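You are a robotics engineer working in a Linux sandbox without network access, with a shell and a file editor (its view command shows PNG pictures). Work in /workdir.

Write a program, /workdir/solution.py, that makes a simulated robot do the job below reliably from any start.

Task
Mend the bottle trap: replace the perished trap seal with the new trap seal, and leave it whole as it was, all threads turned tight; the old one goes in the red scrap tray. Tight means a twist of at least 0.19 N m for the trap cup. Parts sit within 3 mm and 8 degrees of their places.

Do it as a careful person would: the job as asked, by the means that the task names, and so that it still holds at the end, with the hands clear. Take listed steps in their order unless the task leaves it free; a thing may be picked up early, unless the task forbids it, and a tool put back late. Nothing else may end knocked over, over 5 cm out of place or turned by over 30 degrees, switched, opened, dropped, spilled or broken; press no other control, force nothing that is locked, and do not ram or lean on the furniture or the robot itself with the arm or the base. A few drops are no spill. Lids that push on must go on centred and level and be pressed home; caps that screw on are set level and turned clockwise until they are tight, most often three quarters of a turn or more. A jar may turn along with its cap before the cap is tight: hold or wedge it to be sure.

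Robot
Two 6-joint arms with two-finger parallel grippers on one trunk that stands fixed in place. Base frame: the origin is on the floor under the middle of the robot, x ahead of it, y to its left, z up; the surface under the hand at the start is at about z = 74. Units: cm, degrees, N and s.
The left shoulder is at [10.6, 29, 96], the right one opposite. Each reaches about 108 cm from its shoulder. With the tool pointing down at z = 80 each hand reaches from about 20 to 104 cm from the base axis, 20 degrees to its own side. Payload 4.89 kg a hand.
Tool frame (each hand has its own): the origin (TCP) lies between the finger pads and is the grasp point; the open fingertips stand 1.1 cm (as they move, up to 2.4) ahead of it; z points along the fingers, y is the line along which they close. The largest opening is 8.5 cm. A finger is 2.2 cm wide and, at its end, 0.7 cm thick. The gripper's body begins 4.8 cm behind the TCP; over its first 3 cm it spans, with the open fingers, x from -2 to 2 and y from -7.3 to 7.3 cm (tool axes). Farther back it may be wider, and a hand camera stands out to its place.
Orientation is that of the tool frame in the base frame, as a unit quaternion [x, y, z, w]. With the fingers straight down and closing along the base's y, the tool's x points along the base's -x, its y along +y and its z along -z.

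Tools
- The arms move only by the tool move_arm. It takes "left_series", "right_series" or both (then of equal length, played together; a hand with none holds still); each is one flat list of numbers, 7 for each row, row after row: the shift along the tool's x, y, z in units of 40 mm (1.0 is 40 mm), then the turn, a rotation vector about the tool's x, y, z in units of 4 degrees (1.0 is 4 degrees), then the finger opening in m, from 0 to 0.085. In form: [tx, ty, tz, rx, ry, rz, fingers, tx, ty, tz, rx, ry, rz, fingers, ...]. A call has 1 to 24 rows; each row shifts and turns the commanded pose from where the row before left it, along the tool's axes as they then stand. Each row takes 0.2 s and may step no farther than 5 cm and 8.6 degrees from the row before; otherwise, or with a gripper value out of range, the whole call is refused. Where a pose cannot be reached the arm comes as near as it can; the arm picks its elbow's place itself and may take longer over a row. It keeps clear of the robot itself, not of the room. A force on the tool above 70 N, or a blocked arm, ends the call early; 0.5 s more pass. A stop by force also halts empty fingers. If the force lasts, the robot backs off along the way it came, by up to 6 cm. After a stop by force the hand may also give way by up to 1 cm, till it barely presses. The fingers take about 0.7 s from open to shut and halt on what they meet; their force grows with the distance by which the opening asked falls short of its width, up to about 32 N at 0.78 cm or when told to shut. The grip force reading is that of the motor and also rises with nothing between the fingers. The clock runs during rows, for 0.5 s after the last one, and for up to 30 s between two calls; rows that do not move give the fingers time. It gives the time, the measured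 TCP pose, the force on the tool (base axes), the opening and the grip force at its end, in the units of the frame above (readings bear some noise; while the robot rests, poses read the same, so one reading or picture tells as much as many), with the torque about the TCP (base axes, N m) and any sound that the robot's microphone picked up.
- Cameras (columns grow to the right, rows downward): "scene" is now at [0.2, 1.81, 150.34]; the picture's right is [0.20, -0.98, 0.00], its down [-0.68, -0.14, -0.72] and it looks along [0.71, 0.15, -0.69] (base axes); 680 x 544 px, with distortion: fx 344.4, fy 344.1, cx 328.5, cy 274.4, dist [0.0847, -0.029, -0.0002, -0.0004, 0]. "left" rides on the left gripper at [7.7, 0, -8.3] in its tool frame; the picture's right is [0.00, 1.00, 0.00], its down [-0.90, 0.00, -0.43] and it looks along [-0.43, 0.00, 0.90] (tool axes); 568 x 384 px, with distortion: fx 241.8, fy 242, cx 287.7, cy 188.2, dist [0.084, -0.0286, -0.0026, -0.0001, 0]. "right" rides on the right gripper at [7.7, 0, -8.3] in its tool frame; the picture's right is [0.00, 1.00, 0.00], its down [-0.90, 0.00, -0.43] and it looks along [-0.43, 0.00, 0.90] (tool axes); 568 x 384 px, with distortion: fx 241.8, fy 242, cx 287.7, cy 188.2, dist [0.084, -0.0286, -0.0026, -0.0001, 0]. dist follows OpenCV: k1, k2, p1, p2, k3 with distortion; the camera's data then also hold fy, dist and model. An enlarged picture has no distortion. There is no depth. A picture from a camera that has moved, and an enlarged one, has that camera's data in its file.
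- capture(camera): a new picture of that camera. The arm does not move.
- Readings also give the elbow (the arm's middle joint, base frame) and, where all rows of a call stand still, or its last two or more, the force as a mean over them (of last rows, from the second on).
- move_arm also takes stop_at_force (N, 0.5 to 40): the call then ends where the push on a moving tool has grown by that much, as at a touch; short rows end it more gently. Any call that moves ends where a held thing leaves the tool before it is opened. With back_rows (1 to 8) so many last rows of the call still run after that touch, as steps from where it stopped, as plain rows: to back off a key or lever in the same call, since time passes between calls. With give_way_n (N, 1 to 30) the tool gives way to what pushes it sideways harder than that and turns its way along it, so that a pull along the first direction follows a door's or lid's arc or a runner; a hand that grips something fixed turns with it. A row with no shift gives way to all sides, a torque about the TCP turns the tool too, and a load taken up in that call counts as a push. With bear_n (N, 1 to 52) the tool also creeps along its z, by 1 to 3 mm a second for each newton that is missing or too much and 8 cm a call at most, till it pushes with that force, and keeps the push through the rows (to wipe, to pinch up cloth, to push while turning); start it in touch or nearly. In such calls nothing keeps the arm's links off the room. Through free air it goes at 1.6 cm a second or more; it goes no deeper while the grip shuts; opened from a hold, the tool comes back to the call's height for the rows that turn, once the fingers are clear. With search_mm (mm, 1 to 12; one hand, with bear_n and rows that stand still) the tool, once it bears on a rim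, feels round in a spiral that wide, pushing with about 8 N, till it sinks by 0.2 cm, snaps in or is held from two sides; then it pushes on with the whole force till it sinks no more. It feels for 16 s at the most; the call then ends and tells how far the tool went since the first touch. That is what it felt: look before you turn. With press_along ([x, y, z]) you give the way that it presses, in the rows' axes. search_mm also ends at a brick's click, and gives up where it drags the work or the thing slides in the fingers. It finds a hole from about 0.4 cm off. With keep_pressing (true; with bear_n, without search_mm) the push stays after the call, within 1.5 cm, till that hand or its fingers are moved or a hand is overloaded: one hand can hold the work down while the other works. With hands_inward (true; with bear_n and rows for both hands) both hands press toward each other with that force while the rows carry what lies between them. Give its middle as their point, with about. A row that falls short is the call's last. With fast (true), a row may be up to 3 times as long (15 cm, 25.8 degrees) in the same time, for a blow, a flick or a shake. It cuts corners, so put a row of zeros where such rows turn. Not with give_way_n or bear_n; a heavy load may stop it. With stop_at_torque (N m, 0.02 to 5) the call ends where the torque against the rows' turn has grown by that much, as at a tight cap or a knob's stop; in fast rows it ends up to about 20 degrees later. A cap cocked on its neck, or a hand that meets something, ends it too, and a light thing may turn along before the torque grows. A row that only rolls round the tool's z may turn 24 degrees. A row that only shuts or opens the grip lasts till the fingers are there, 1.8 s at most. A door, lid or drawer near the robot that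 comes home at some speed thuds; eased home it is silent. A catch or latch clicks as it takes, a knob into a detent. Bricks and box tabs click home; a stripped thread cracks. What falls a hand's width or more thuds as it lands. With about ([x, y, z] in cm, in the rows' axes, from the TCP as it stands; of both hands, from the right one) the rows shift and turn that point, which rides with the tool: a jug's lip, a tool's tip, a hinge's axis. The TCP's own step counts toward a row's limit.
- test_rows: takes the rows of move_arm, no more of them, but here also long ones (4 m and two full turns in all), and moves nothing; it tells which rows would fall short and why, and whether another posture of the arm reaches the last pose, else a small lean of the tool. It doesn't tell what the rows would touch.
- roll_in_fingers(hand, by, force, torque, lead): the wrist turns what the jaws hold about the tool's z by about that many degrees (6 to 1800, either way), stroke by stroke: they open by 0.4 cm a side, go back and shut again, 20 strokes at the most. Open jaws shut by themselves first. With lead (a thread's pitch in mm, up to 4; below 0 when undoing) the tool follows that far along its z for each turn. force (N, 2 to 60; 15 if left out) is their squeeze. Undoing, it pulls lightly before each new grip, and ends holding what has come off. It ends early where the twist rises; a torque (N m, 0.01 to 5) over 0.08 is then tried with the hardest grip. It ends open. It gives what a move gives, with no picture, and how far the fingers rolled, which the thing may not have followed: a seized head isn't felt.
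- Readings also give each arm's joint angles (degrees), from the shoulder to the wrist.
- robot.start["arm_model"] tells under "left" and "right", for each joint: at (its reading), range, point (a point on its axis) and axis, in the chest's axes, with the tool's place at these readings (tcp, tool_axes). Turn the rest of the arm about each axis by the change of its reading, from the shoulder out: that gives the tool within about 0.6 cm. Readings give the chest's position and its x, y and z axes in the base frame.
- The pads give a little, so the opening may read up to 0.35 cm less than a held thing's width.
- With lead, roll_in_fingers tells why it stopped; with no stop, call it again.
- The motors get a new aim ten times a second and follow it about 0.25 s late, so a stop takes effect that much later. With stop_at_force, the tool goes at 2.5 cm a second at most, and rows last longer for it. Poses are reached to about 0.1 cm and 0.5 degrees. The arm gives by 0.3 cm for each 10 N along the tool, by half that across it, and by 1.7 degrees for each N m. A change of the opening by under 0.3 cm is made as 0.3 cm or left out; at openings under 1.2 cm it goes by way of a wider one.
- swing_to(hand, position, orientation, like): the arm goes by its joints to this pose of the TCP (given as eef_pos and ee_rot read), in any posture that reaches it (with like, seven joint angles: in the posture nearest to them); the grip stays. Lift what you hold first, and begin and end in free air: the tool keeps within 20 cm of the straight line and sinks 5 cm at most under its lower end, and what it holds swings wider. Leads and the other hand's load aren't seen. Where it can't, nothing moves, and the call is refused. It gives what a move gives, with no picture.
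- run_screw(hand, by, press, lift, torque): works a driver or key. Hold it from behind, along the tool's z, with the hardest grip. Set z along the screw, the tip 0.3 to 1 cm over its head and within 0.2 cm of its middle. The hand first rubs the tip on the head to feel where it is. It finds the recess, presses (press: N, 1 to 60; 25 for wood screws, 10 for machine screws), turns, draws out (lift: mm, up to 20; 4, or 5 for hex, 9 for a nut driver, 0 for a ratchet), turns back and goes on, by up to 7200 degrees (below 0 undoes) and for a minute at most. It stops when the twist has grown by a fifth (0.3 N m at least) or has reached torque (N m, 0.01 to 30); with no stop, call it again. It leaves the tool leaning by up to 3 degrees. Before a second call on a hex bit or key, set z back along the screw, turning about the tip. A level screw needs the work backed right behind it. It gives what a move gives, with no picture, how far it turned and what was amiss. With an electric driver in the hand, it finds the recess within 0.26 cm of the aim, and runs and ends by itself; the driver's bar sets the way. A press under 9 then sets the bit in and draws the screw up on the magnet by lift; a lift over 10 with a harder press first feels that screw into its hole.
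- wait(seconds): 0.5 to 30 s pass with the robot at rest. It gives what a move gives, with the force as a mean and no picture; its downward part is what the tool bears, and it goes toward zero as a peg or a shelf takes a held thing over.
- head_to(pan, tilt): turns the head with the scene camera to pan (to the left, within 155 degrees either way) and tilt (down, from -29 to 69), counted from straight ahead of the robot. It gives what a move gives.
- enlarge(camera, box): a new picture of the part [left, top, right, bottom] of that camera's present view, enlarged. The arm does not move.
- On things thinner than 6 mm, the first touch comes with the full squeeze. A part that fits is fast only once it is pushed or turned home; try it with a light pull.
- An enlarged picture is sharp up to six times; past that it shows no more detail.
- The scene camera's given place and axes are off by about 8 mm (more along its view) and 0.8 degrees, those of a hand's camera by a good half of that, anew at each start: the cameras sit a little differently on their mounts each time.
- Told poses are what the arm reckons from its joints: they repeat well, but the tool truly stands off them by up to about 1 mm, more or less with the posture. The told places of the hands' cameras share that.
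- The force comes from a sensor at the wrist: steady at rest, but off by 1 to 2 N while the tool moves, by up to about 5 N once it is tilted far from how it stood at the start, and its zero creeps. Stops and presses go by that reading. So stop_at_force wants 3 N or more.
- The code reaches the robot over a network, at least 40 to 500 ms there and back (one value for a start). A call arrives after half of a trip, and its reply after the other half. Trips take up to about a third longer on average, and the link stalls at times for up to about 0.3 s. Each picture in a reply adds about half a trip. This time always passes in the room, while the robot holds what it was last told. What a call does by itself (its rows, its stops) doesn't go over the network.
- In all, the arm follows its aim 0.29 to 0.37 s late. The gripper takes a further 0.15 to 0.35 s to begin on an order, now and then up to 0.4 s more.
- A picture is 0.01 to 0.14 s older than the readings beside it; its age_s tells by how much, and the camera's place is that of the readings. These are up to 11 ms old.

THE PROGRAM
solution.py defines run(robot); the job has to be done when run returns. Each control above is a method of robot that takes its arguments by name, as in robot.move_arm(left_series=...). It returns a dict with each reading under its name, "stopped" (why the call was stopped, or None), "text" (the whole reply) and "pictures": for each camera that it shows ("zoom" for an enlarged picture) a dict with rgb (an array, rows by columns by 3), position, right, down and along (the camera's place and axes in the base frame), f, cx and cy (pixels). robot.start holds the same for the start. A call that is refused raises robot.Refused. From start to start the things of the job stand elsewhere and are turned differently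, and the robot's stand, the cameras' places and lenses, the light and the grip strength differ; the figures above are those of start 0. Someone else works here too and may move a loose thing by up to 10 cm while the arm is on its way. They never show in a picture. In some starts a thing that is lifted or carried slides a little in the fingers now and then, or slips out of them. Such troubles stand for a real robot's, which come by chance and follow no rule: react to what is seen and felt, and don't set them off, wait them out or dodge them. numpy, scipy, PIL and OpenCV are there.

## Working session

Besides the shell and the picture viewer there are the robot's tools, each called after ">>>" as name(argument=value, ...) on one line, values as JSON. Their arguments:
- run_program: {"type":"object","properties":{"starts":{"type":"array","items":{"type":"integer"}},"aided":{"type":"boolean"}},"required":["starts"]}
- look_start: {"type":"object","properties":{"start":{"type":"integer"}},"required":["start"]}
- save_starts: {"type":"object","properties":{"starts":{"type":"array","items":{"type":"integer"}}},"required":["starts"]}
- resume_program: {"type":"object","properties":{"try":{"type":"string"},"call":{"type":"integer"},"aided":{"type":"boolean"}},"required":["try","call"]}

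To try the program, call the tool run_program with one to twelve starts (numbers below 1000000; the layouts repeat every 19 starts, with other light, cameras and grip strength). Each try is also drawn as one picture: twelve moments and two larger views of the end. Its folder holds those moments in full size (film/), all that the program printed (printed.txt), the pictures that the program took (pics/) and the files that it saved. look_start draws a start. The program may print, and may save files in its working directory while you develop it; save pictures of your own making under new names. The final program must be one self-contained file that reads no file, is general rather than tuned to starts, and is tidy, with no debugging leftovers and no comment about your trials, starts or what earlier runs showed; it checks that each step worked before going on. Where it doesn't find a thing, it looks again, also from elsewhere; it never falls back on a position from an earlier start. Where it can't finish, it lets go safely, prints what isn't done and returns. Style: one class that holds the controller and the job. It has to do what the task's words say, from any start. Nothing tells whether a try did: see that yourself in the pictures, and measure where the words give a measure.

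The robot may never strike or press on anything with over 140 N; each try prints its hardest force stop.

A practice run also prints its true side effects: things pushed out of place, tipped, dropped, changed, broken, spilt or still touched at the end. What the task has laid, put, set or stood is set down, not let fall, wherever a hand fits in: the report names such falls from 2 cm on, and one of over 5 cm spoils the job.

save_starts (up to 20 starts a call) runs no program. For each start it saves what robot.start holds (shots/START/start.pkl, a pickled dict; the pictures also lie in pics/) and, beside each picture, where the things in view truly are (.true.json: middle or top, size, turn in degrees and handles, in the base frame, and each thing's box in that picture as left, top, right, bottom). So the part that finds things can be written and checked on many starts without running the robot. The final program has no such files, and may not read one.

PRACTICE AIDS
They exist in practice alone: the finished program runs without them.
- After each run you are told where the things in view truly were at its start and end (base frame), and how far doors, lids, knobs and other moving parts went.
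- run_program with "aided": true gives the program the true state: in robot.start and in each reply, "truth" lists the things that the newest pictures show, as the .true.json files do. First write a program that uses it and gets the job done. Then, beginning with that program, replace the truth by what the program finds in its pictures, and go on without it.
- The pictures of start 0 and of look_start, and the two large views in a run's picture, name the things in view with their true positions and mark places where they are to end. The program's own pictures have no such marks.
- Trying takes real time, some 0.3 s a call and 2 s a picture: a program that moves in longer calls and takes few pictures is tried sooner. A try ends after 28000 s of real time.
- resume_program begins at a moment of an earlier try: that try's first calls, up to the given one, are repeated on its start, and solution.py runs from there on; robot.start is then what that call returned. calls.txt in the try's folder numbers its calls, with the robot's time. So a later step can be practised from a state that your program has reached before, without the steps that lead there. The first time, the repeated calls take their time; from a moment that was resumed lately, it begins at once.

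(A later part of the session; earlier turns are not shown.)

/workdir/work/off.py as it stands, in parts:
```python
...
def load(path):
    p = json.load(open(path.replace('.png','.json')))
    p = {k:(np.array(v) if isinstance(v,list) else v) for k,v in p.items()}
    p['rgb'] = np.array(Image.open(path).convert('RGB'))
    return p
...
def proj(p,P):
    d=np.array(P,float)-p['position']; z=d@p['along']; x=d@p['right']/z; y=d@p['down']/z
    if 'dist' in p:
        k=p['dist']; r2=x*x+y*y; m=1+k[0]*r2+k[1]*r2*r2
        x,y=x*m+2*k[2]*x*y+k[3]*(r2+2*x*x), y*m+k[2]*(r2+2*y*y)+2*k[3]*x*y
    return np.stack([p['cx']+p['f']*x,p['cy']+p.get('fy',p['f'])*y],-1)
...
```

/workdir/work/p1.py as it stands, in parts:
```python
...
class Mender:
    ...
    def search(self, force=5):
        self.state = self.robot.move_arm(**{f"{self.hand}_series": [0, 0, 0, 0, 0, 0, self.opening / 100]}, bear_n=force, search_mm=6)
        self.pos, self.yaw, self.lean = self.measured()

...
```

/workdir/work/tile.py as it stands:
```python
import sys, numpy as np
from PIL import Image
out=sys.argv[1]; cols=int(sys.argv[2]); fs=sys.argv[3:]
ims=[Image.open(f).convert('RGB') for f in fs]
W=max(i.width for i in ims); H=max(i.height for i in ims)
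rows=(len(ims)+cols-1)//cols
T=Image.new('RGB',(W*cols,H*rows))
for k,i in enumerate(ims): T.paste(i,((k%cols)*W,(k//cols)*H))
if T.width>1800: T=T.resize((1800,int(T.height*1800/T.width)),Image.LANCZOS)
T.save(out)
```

```bash
cd /workdir/runs; ls 042_start0 | head; cat > ../work/anom.py <<'EOF'
import sys, re, glob
for d in sorted(glob.glob(f'/workdir/runs/{sys.argv[1]}_start*'), key=lambda s:int(s.split('start')[1])):
    f = glob.glob(d+'/**/log.txt', recursive=True)
    print('==', d.split('/')[-1])
    for l in open(f[0]):
        l = l.rstrip()
        m = re.search(r'^(\w+) (\w+) t .* tilt (\d+) in \[(.*)\] w', l)
        if m:
            x,y,z = map(float, m.group(4).split()); tag, name, tilt = m.group(1), m.group(2), int(m.group(3))
            exp = {'cup':0.9,'sieve':0.92,'new':2.42,'perished':2.2 if tag=='rim' else 0.9}[name]
            if tag in ('left','seated','end'): continue
            if abs(z-exp)>0.25 or abs(x)>0.25 or (tilt>3 and tag!='tray'): print('  ', l[:110])
        elif l.startswith(('MOVED','EXC','NOT','searched','   HEARD','strokes')) or ('STOP' in l and not re.search(r' 3\.[4-7]\d*$', l)): print('  ', l[:120] if 'STOP' not in l else l[:14]+l[40:])
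        elif l.startswith('tight'): print('  ', l[:90])
EOF
python3 ../work/anom.py 042
```

```text
calls.txt
film
film.png
log.txt
pics
printed.txt
solution.py
== 042_start0
   strokes 5
   MOVED [79.  31.2] [74.8 40.3 74.4] False
   strokes 5 -73.4190680551397 -0.15
   tight [0.21, 0.26, 0.3]
== 042_start1
   strokes 5
   strokes 5 -71.03539572539431 -0.16
   tight [0.18, 0.23, 0.25, 0.3]
== 042_start3
   strokes 5
      STOP 168.9 nd): the held thing left the tool; the commanded pose is now the 0.0
   lifted new t 170.4 [ 78.7 -13.7  74.4] tilt 0 in [-0.06 -1.92 16.02] w 0.0
   carried new t 172.4 [ 78.7 -13.7  74.4] tilt 0 in [ -0.27 -15.58  16.06] w 0.0
   strokes 5 -72.27368981174385 -0.18
   tight [0.19, 0.24, 0.26, 0.31]
== 042_start4
   strokes 5
   lifted cup t 110.5 [73.6 14.7 94.6] tilt 0 in [ 0.28 -0.01  0.82] w 5.35
   searched -0.11000000000000476
   strokes 1 106.09974453849628 0.0
   tight [0.04, 0.04, 0.06, 0.07, 0.09, 0.07, 0.08, 0.06, 0.09, 0.1, 0.09, 0.08, 0.08, 0.11, 
== 042_start8
   strokes 5
   MOVED [59.8 26.9] [65.8 27.5 74.4] True
   strokes 5 -71.76822633428795 -0.17
   tight [0.18, 0.22, 0.27, 0.3]
== 042_start9
   strokes 5
   MOVED [87.3 23.6] [87.3 23.6 74.4] True
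   MOVED [87.3 23.6] [87.3 23.6 74.4] True
   MOVED [87.3 23.6] [87.3 23.6 74.4] True
   lifted new t 206.5 [87.3 23.6 74.4] tilt 0 in [-0.04 -1.82 16.1 ] w 0.0
   carried new t 208.7 [87.3 23.6 74.4] tilt 0 in [-8.67  1.8  16.06] w 0.0
   lifted sieve t 242.2 [69.8 18.8 75.9] tilt 0 in [-5.34 -1.25 16.13] w 3.04
   carried sieve t 244.9 [69.8 18.8 75.9] tilt 0 in [ 8.72 -1.14 16.22] w 3.04
   searched 1.4599999999999973
   on sieve t 265.9 [69.8 18.8 75.9] tilt 0 in [ 8.75 -1.33 11.96] w 2.96
      STOP 283.5 d): the held thing left the tool; the commanded pose is now the  0.0
   lifted cup t 284.7 [67.7 28.9 77.3] tilt 0 in [-0.05 -0.12 18.15] w 0.0
   carried cup t 288.5 [67.7 28.9 77.3] tilt 0 in [-12.06   7.13  18.16] w 0.0
   searched 0.7499999999999947
   on cup t 311.3 [67.7 28.9 77.3] tilt 0 in [-12.03   7.11  10.13] w 0.0
   strokes 1 108.23177366571201 -0.89
   tight [0.51]
== 042_start10
   strokes 5
   searched -0.05000000000000249
   strokes 5 -105.52668204293485 -0.17
   tight [0.19, 0.23, 0.26, 0.31]
== 042_start11
   strokes 5
   strokes 5 -72.18113446788381 -0.18
   tight [0.21, 0.25, 0.29, 0.33]
== 042_start12
   strokes 5
      HEARD 123.3 ['heard: thud']
      STOP 123.3 and): the held thing left the tool; the commanded pose is now th 0.08
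   carried cup t 126.2 [63.9 14.5 77.3] tilt 0 in [-1.02  0.47  5.74] w 0.0
      STOP 146.5 nd): the held thing left the tool; the commanded pose is now the 3.0
   carried sieve t 147.6 [59.2  4.8 75.9] tilt 0 in [ 0.38 -0.26  4.34] w 3.05
   lifted sieve t 232.8 [64.3  8.6 75.9] tilt 0 in [-4.98  3.75 16.1 ] w 3.05
   carried sieve t 235.0 [64.3  8.6 75.9] tilt 0 in [ 9.25  3.65 16.09] w 3.05
   searched 1.5999999999999979
   on sieve t 256.2 [64.3  8.6 75.9] tilt 0 in [ 9.3   2.94 12.17] w 3.0
   lifted cup t 275.4 [63.8 14.5 92.8] tilt 1 in [0.06 0.06 2.64] w 5.4
   carried cup t 279.8 [73.5  5.  92.8] tilt 1 in [-0.08  0.02  2.65] w 5.4
   searched 1.6999999999999975
   on cup t 302.5 [73.4  4.9 85.7] tilt 2 in [-0.1   0.06  2.6 ] w 5.35
   strokes 1 -2.635141259889963 -0.04
   tight [0.04, 0.03, 0.06, 0.05, 0.06, 0.07, 0.06, 0.05, 0.04, 0.04, 0.05, 0.06, 0.05, 0.05,
== 042_start14
   strokes 5
   MOVED [82.8 14.3] [83.5 21.7 74.4] False
   searched -0.08999999999999453
   strokes 3 -0.3437736457600522 -0.07
   tight [0.02, 0.02, 0.03, 0.03, 0.02, 0.02, 0.02, 0.03, 0.01, 0.02, 0.03, 0.02, 0.02, 0.04,
== 042_start15
   strokes 5
      HEARD 108.9 ['heard: thud']
      STOP 108.9 and): the held thing left the tool; the commanded pose is now th 0.76
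   carried cup t 111.3 [59.6 12.9 77.3] tilt 0 in [-1.68 -1.25  5.61] w 0.0
   strokes 5 -71.1952629964387 -0.17
   tight [0.19, 0.24, 0.25, 0.3]
== 042_start17
   strokes 5
   strokes 5 -71.86103786625729 -0.13
   tight [0.2, 0.23, 0.28, 0.31]
```

```bash
cd /workdir/runs; ls 042_start0/pics/*.png | tr '\n' ' ' | sed 's/042_start0.pics.//g'; python3 ../work/tile.py ../work/t.png 5 $(ls 042_start0/pics/*_left.png | tail -n +2 | head -35)
```

```text
000_left.png 000_right.png 000_scene.png 004_left.png 006_left.png 009_left.png 011_left.png 014_left.png 080_left.png 082_left.png 086_left.png 091_left.png 094_left.png 100_left.png 103_left.png 108_left.png 112_left.png 117_left.png 119_left.png 121_left.png 122_left.png 127_left.png 131_left.png 133_left.png 138_left.png 144_left.png 146_left.png 150_left.png 156_left.png 159_left.png 162_left.png 173_left.png 175_left.png 180_left.png 185_left.png 187_left.png 190_left.png 193_left.png 194_left.png 198_left.png 204_left.png 206_left.png 209_left.png 243_left.png 
```

View /workdir/work/t.png

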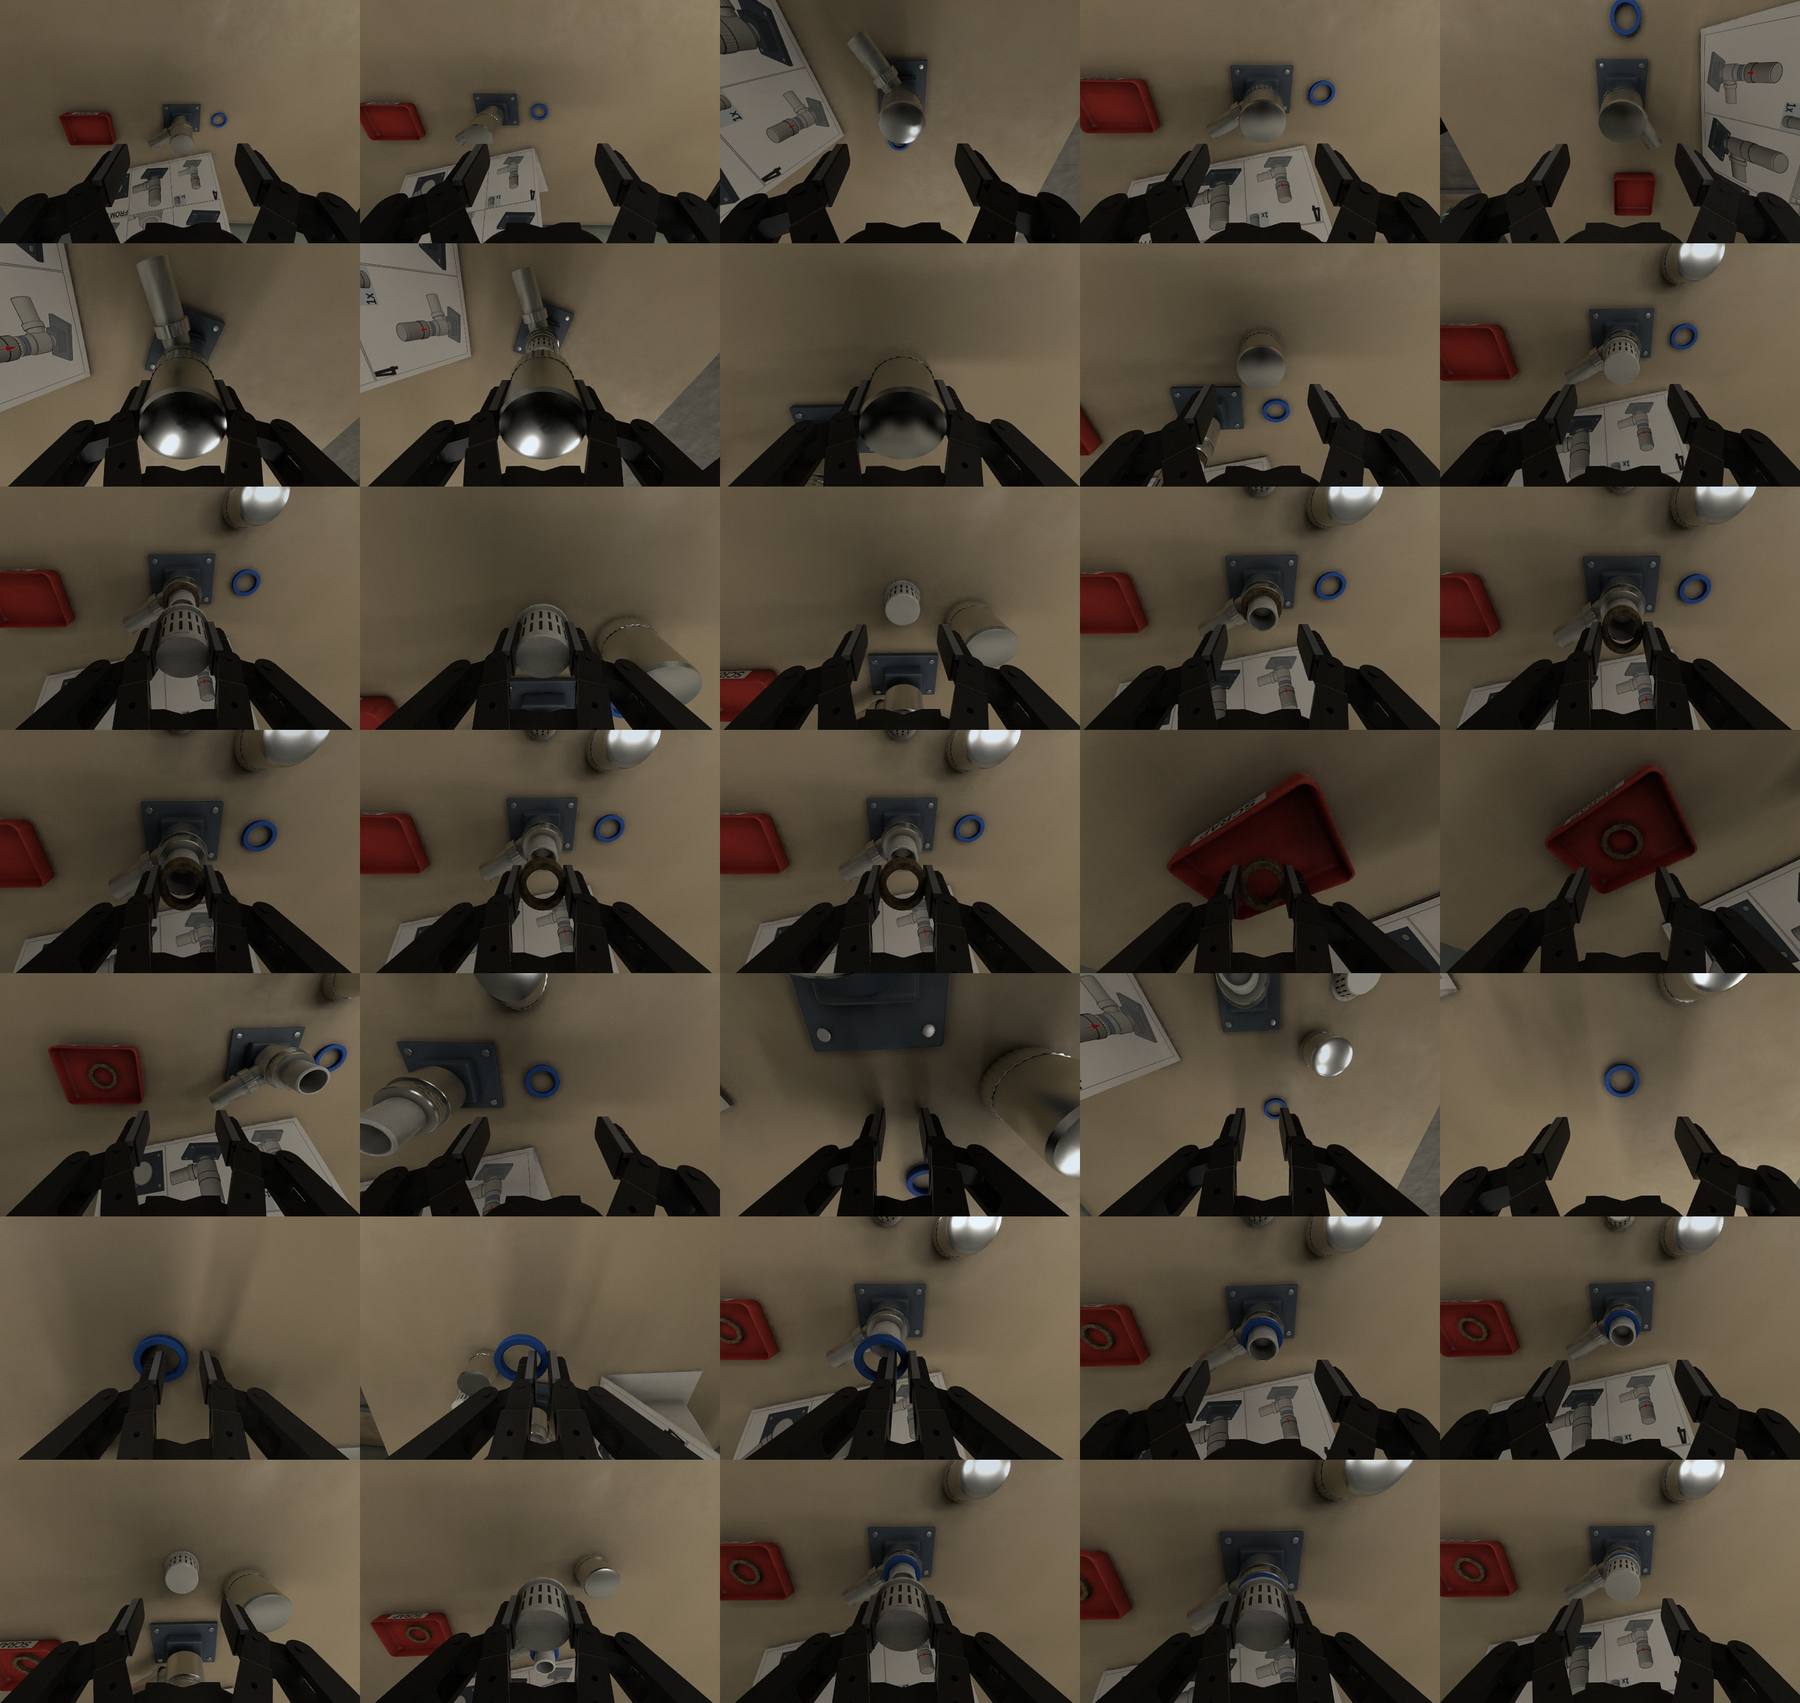

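```bash
cd /workdir/work; cat > v1.py <<'EOF'
from off import *
import re, sys
ims=[]
for d in ['041_start6','042_start12','042_start15','042_start3','042_start4','042_start8','042_start10','042_start14','042_start17', '042_start1']:
    log = open(f'../runs/{d}/log.txt').read() if os.path.exists(f'../runs/{d}/log.txt') else open(f'../runs/{d}/printed.txt').read()
    m = re.findall(r'lifted cup t \S+ \[(.*?)\]', log)[-1]; c = np.array([float(v) for v in m.split()]); c[2]=77.3
    fs = sorted(glob.glob(f'../runs/{d}/pics/*_left.png')+glob.glob(f'../runs/{d}/pics/*_right.png'))
    got=[]
    for f in fs[::-1][3:]:
        p=load(f); uv=proj(p,c)
        if 100<uv[0]<470 and 60<uv[1]<260 and p['position'][2]>93 and p['position'][2]<102:
            u,v=uv.astype(int); got.append(cv2.resize(p['rgb'][v-60:v+60,u-60:u+60],None,fx=2.5,fy=2.5,interpolation=cv2.INTER_CUBIC))
        if len(got)==3: break
    while len(got)<3: got.append(np.zeros((300,300,3),np.uint8))
    ims.append(np.hstack(got))
Image.fromarray(np.vstack([np.hstack(ims[i:i+2]) for i in range(0,10,2)])).save('t.png')
EOF
python3 v1.py
```

```text
(no output)
```

View /workdir/work/t.png

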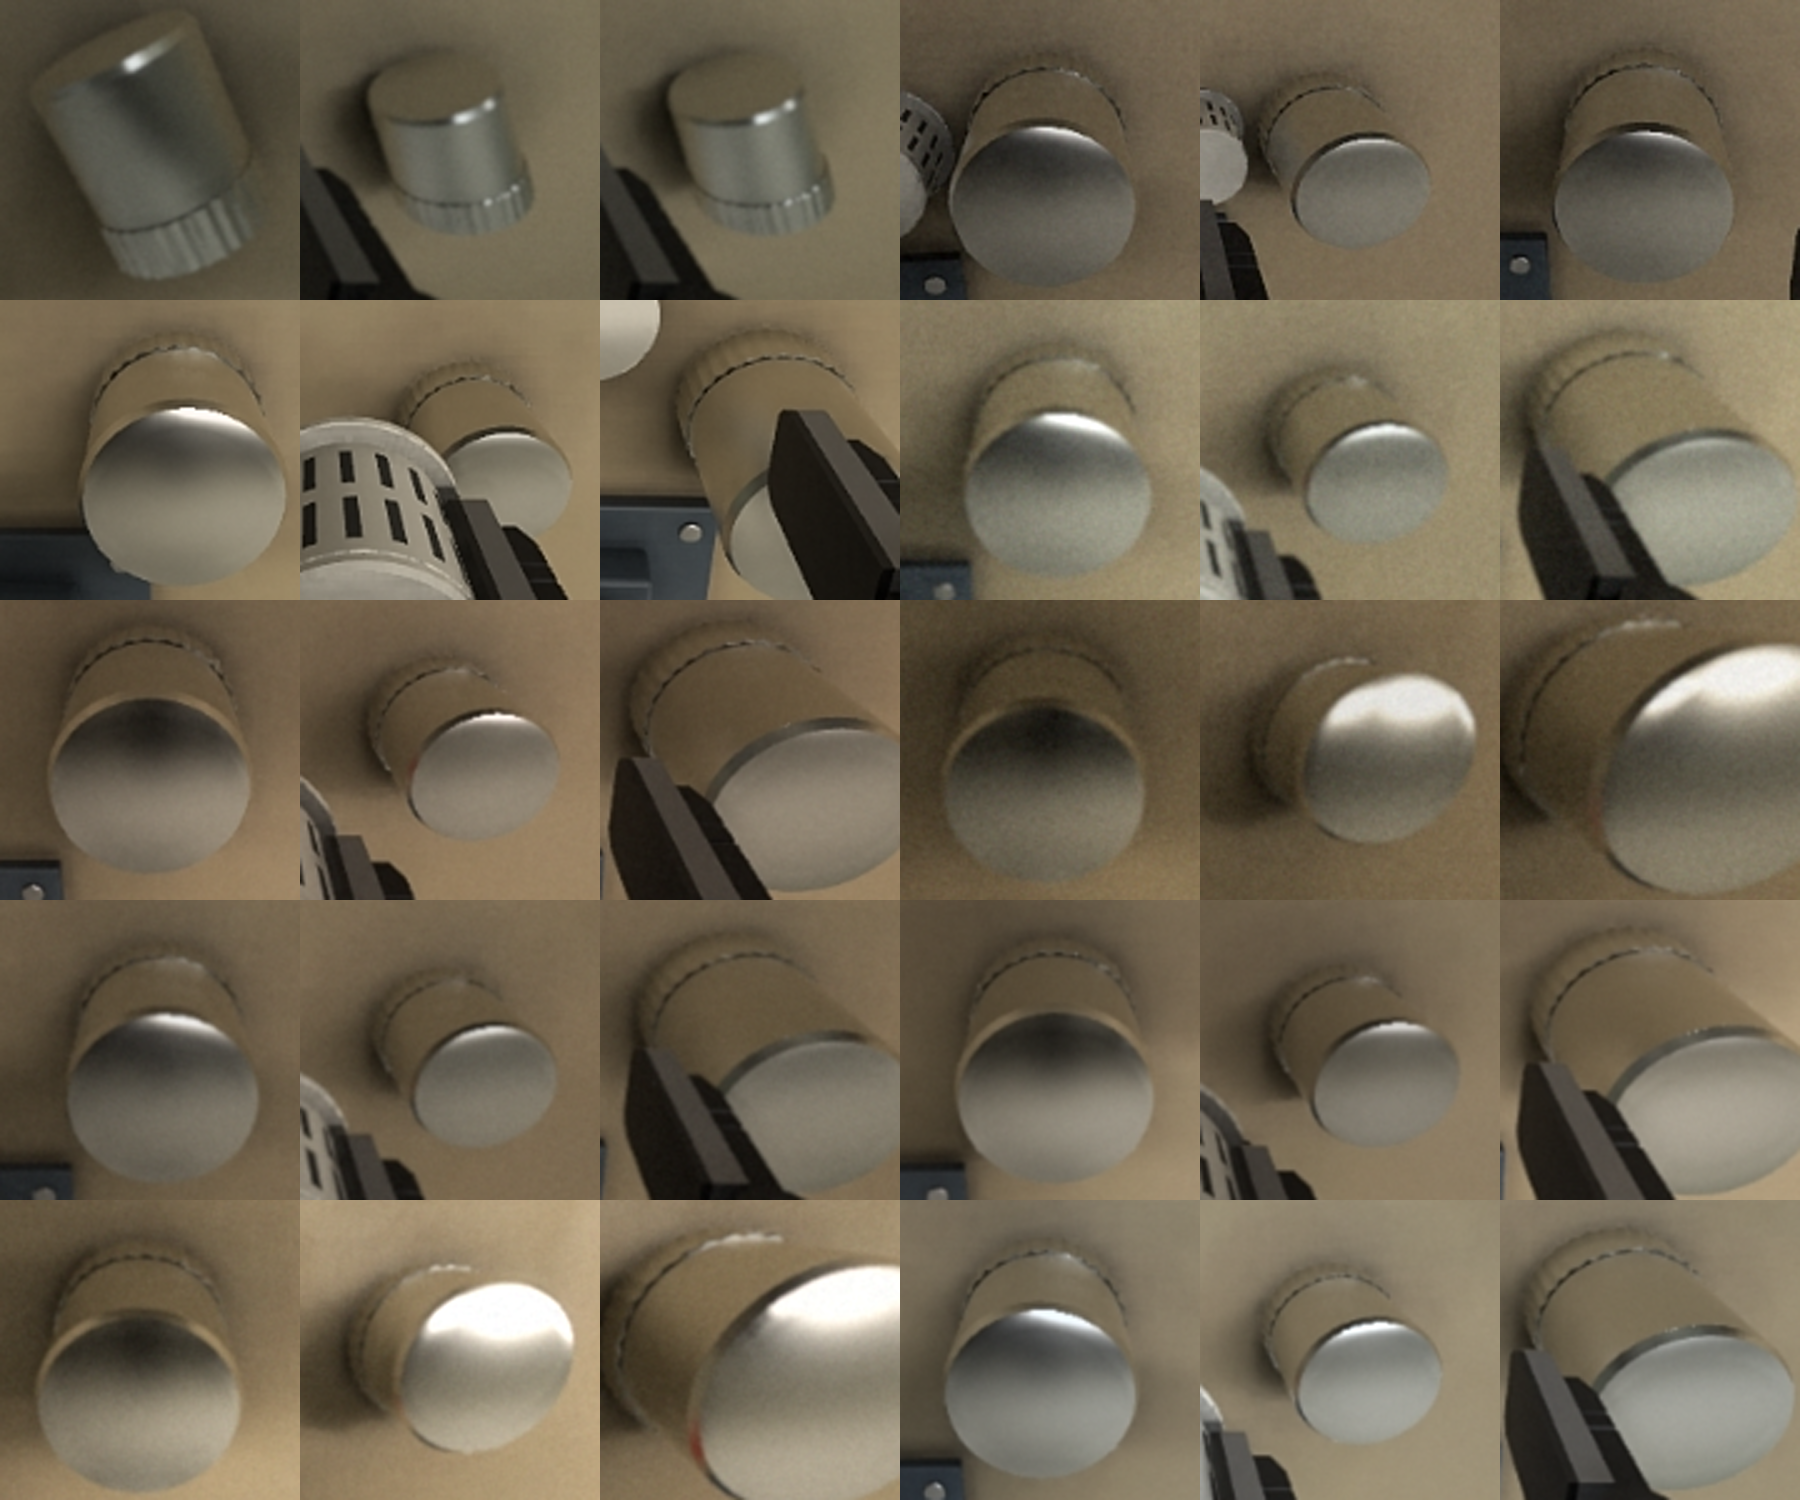

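```bash
cd /workdir/work; cat > v2.py <<'EOF'
from off import *
def feats(rgb):
    L = np.log(cv2.GaussianBlur(rgb.astype(np.float32), (0,0), 1.0)+6)
    return np.dstack([(L[...,0]+L[...,1])/2-L[...,2], L[...,0]-L[...,1], L.mean(2)])
rows=[]
for d in ['041_start6','042_start12','042_start15','042_start3','042_start8','042_start10']:
    fs = sorted(glob.glob(f'../runs/{d}/pics/*_left.png')+glob.glob(f'../runs/{d}/pics/*_right.png'))
    fs = [fs[2], fs[-12], fs[-10]]
    row=[]
    for f in fs:
        p=load(f); F=feats(p['rgb']); ref=np.median(F[:215].reshape(-1,3),0); D=F-ref
        print(d, ref.round(2))
        vis=np.dstack([128+D[...,1]*500, 128+0*D[...,2], 128-D[...,0]*400]).clip(0,255).astype(np.uint8)
        row += [vis]
    rows.append(np.hstack(row)[:260])
Image.fromarray(np.vstack(rows)).save('t.png')
EOF
python3 v2.py | awk 'NR%3==1'
```

```text
041_start6 [0.26 0.07 4.66]
042_start12 [0.29 0.12 4.7 ]
042_start15 [0.32 0.12 4.93]
042_start3 [0.28 0.08 4.95]
042_start8 [0.38 0.15 4.72]
042_start10 [0.33 0.14 4.7 ]
```

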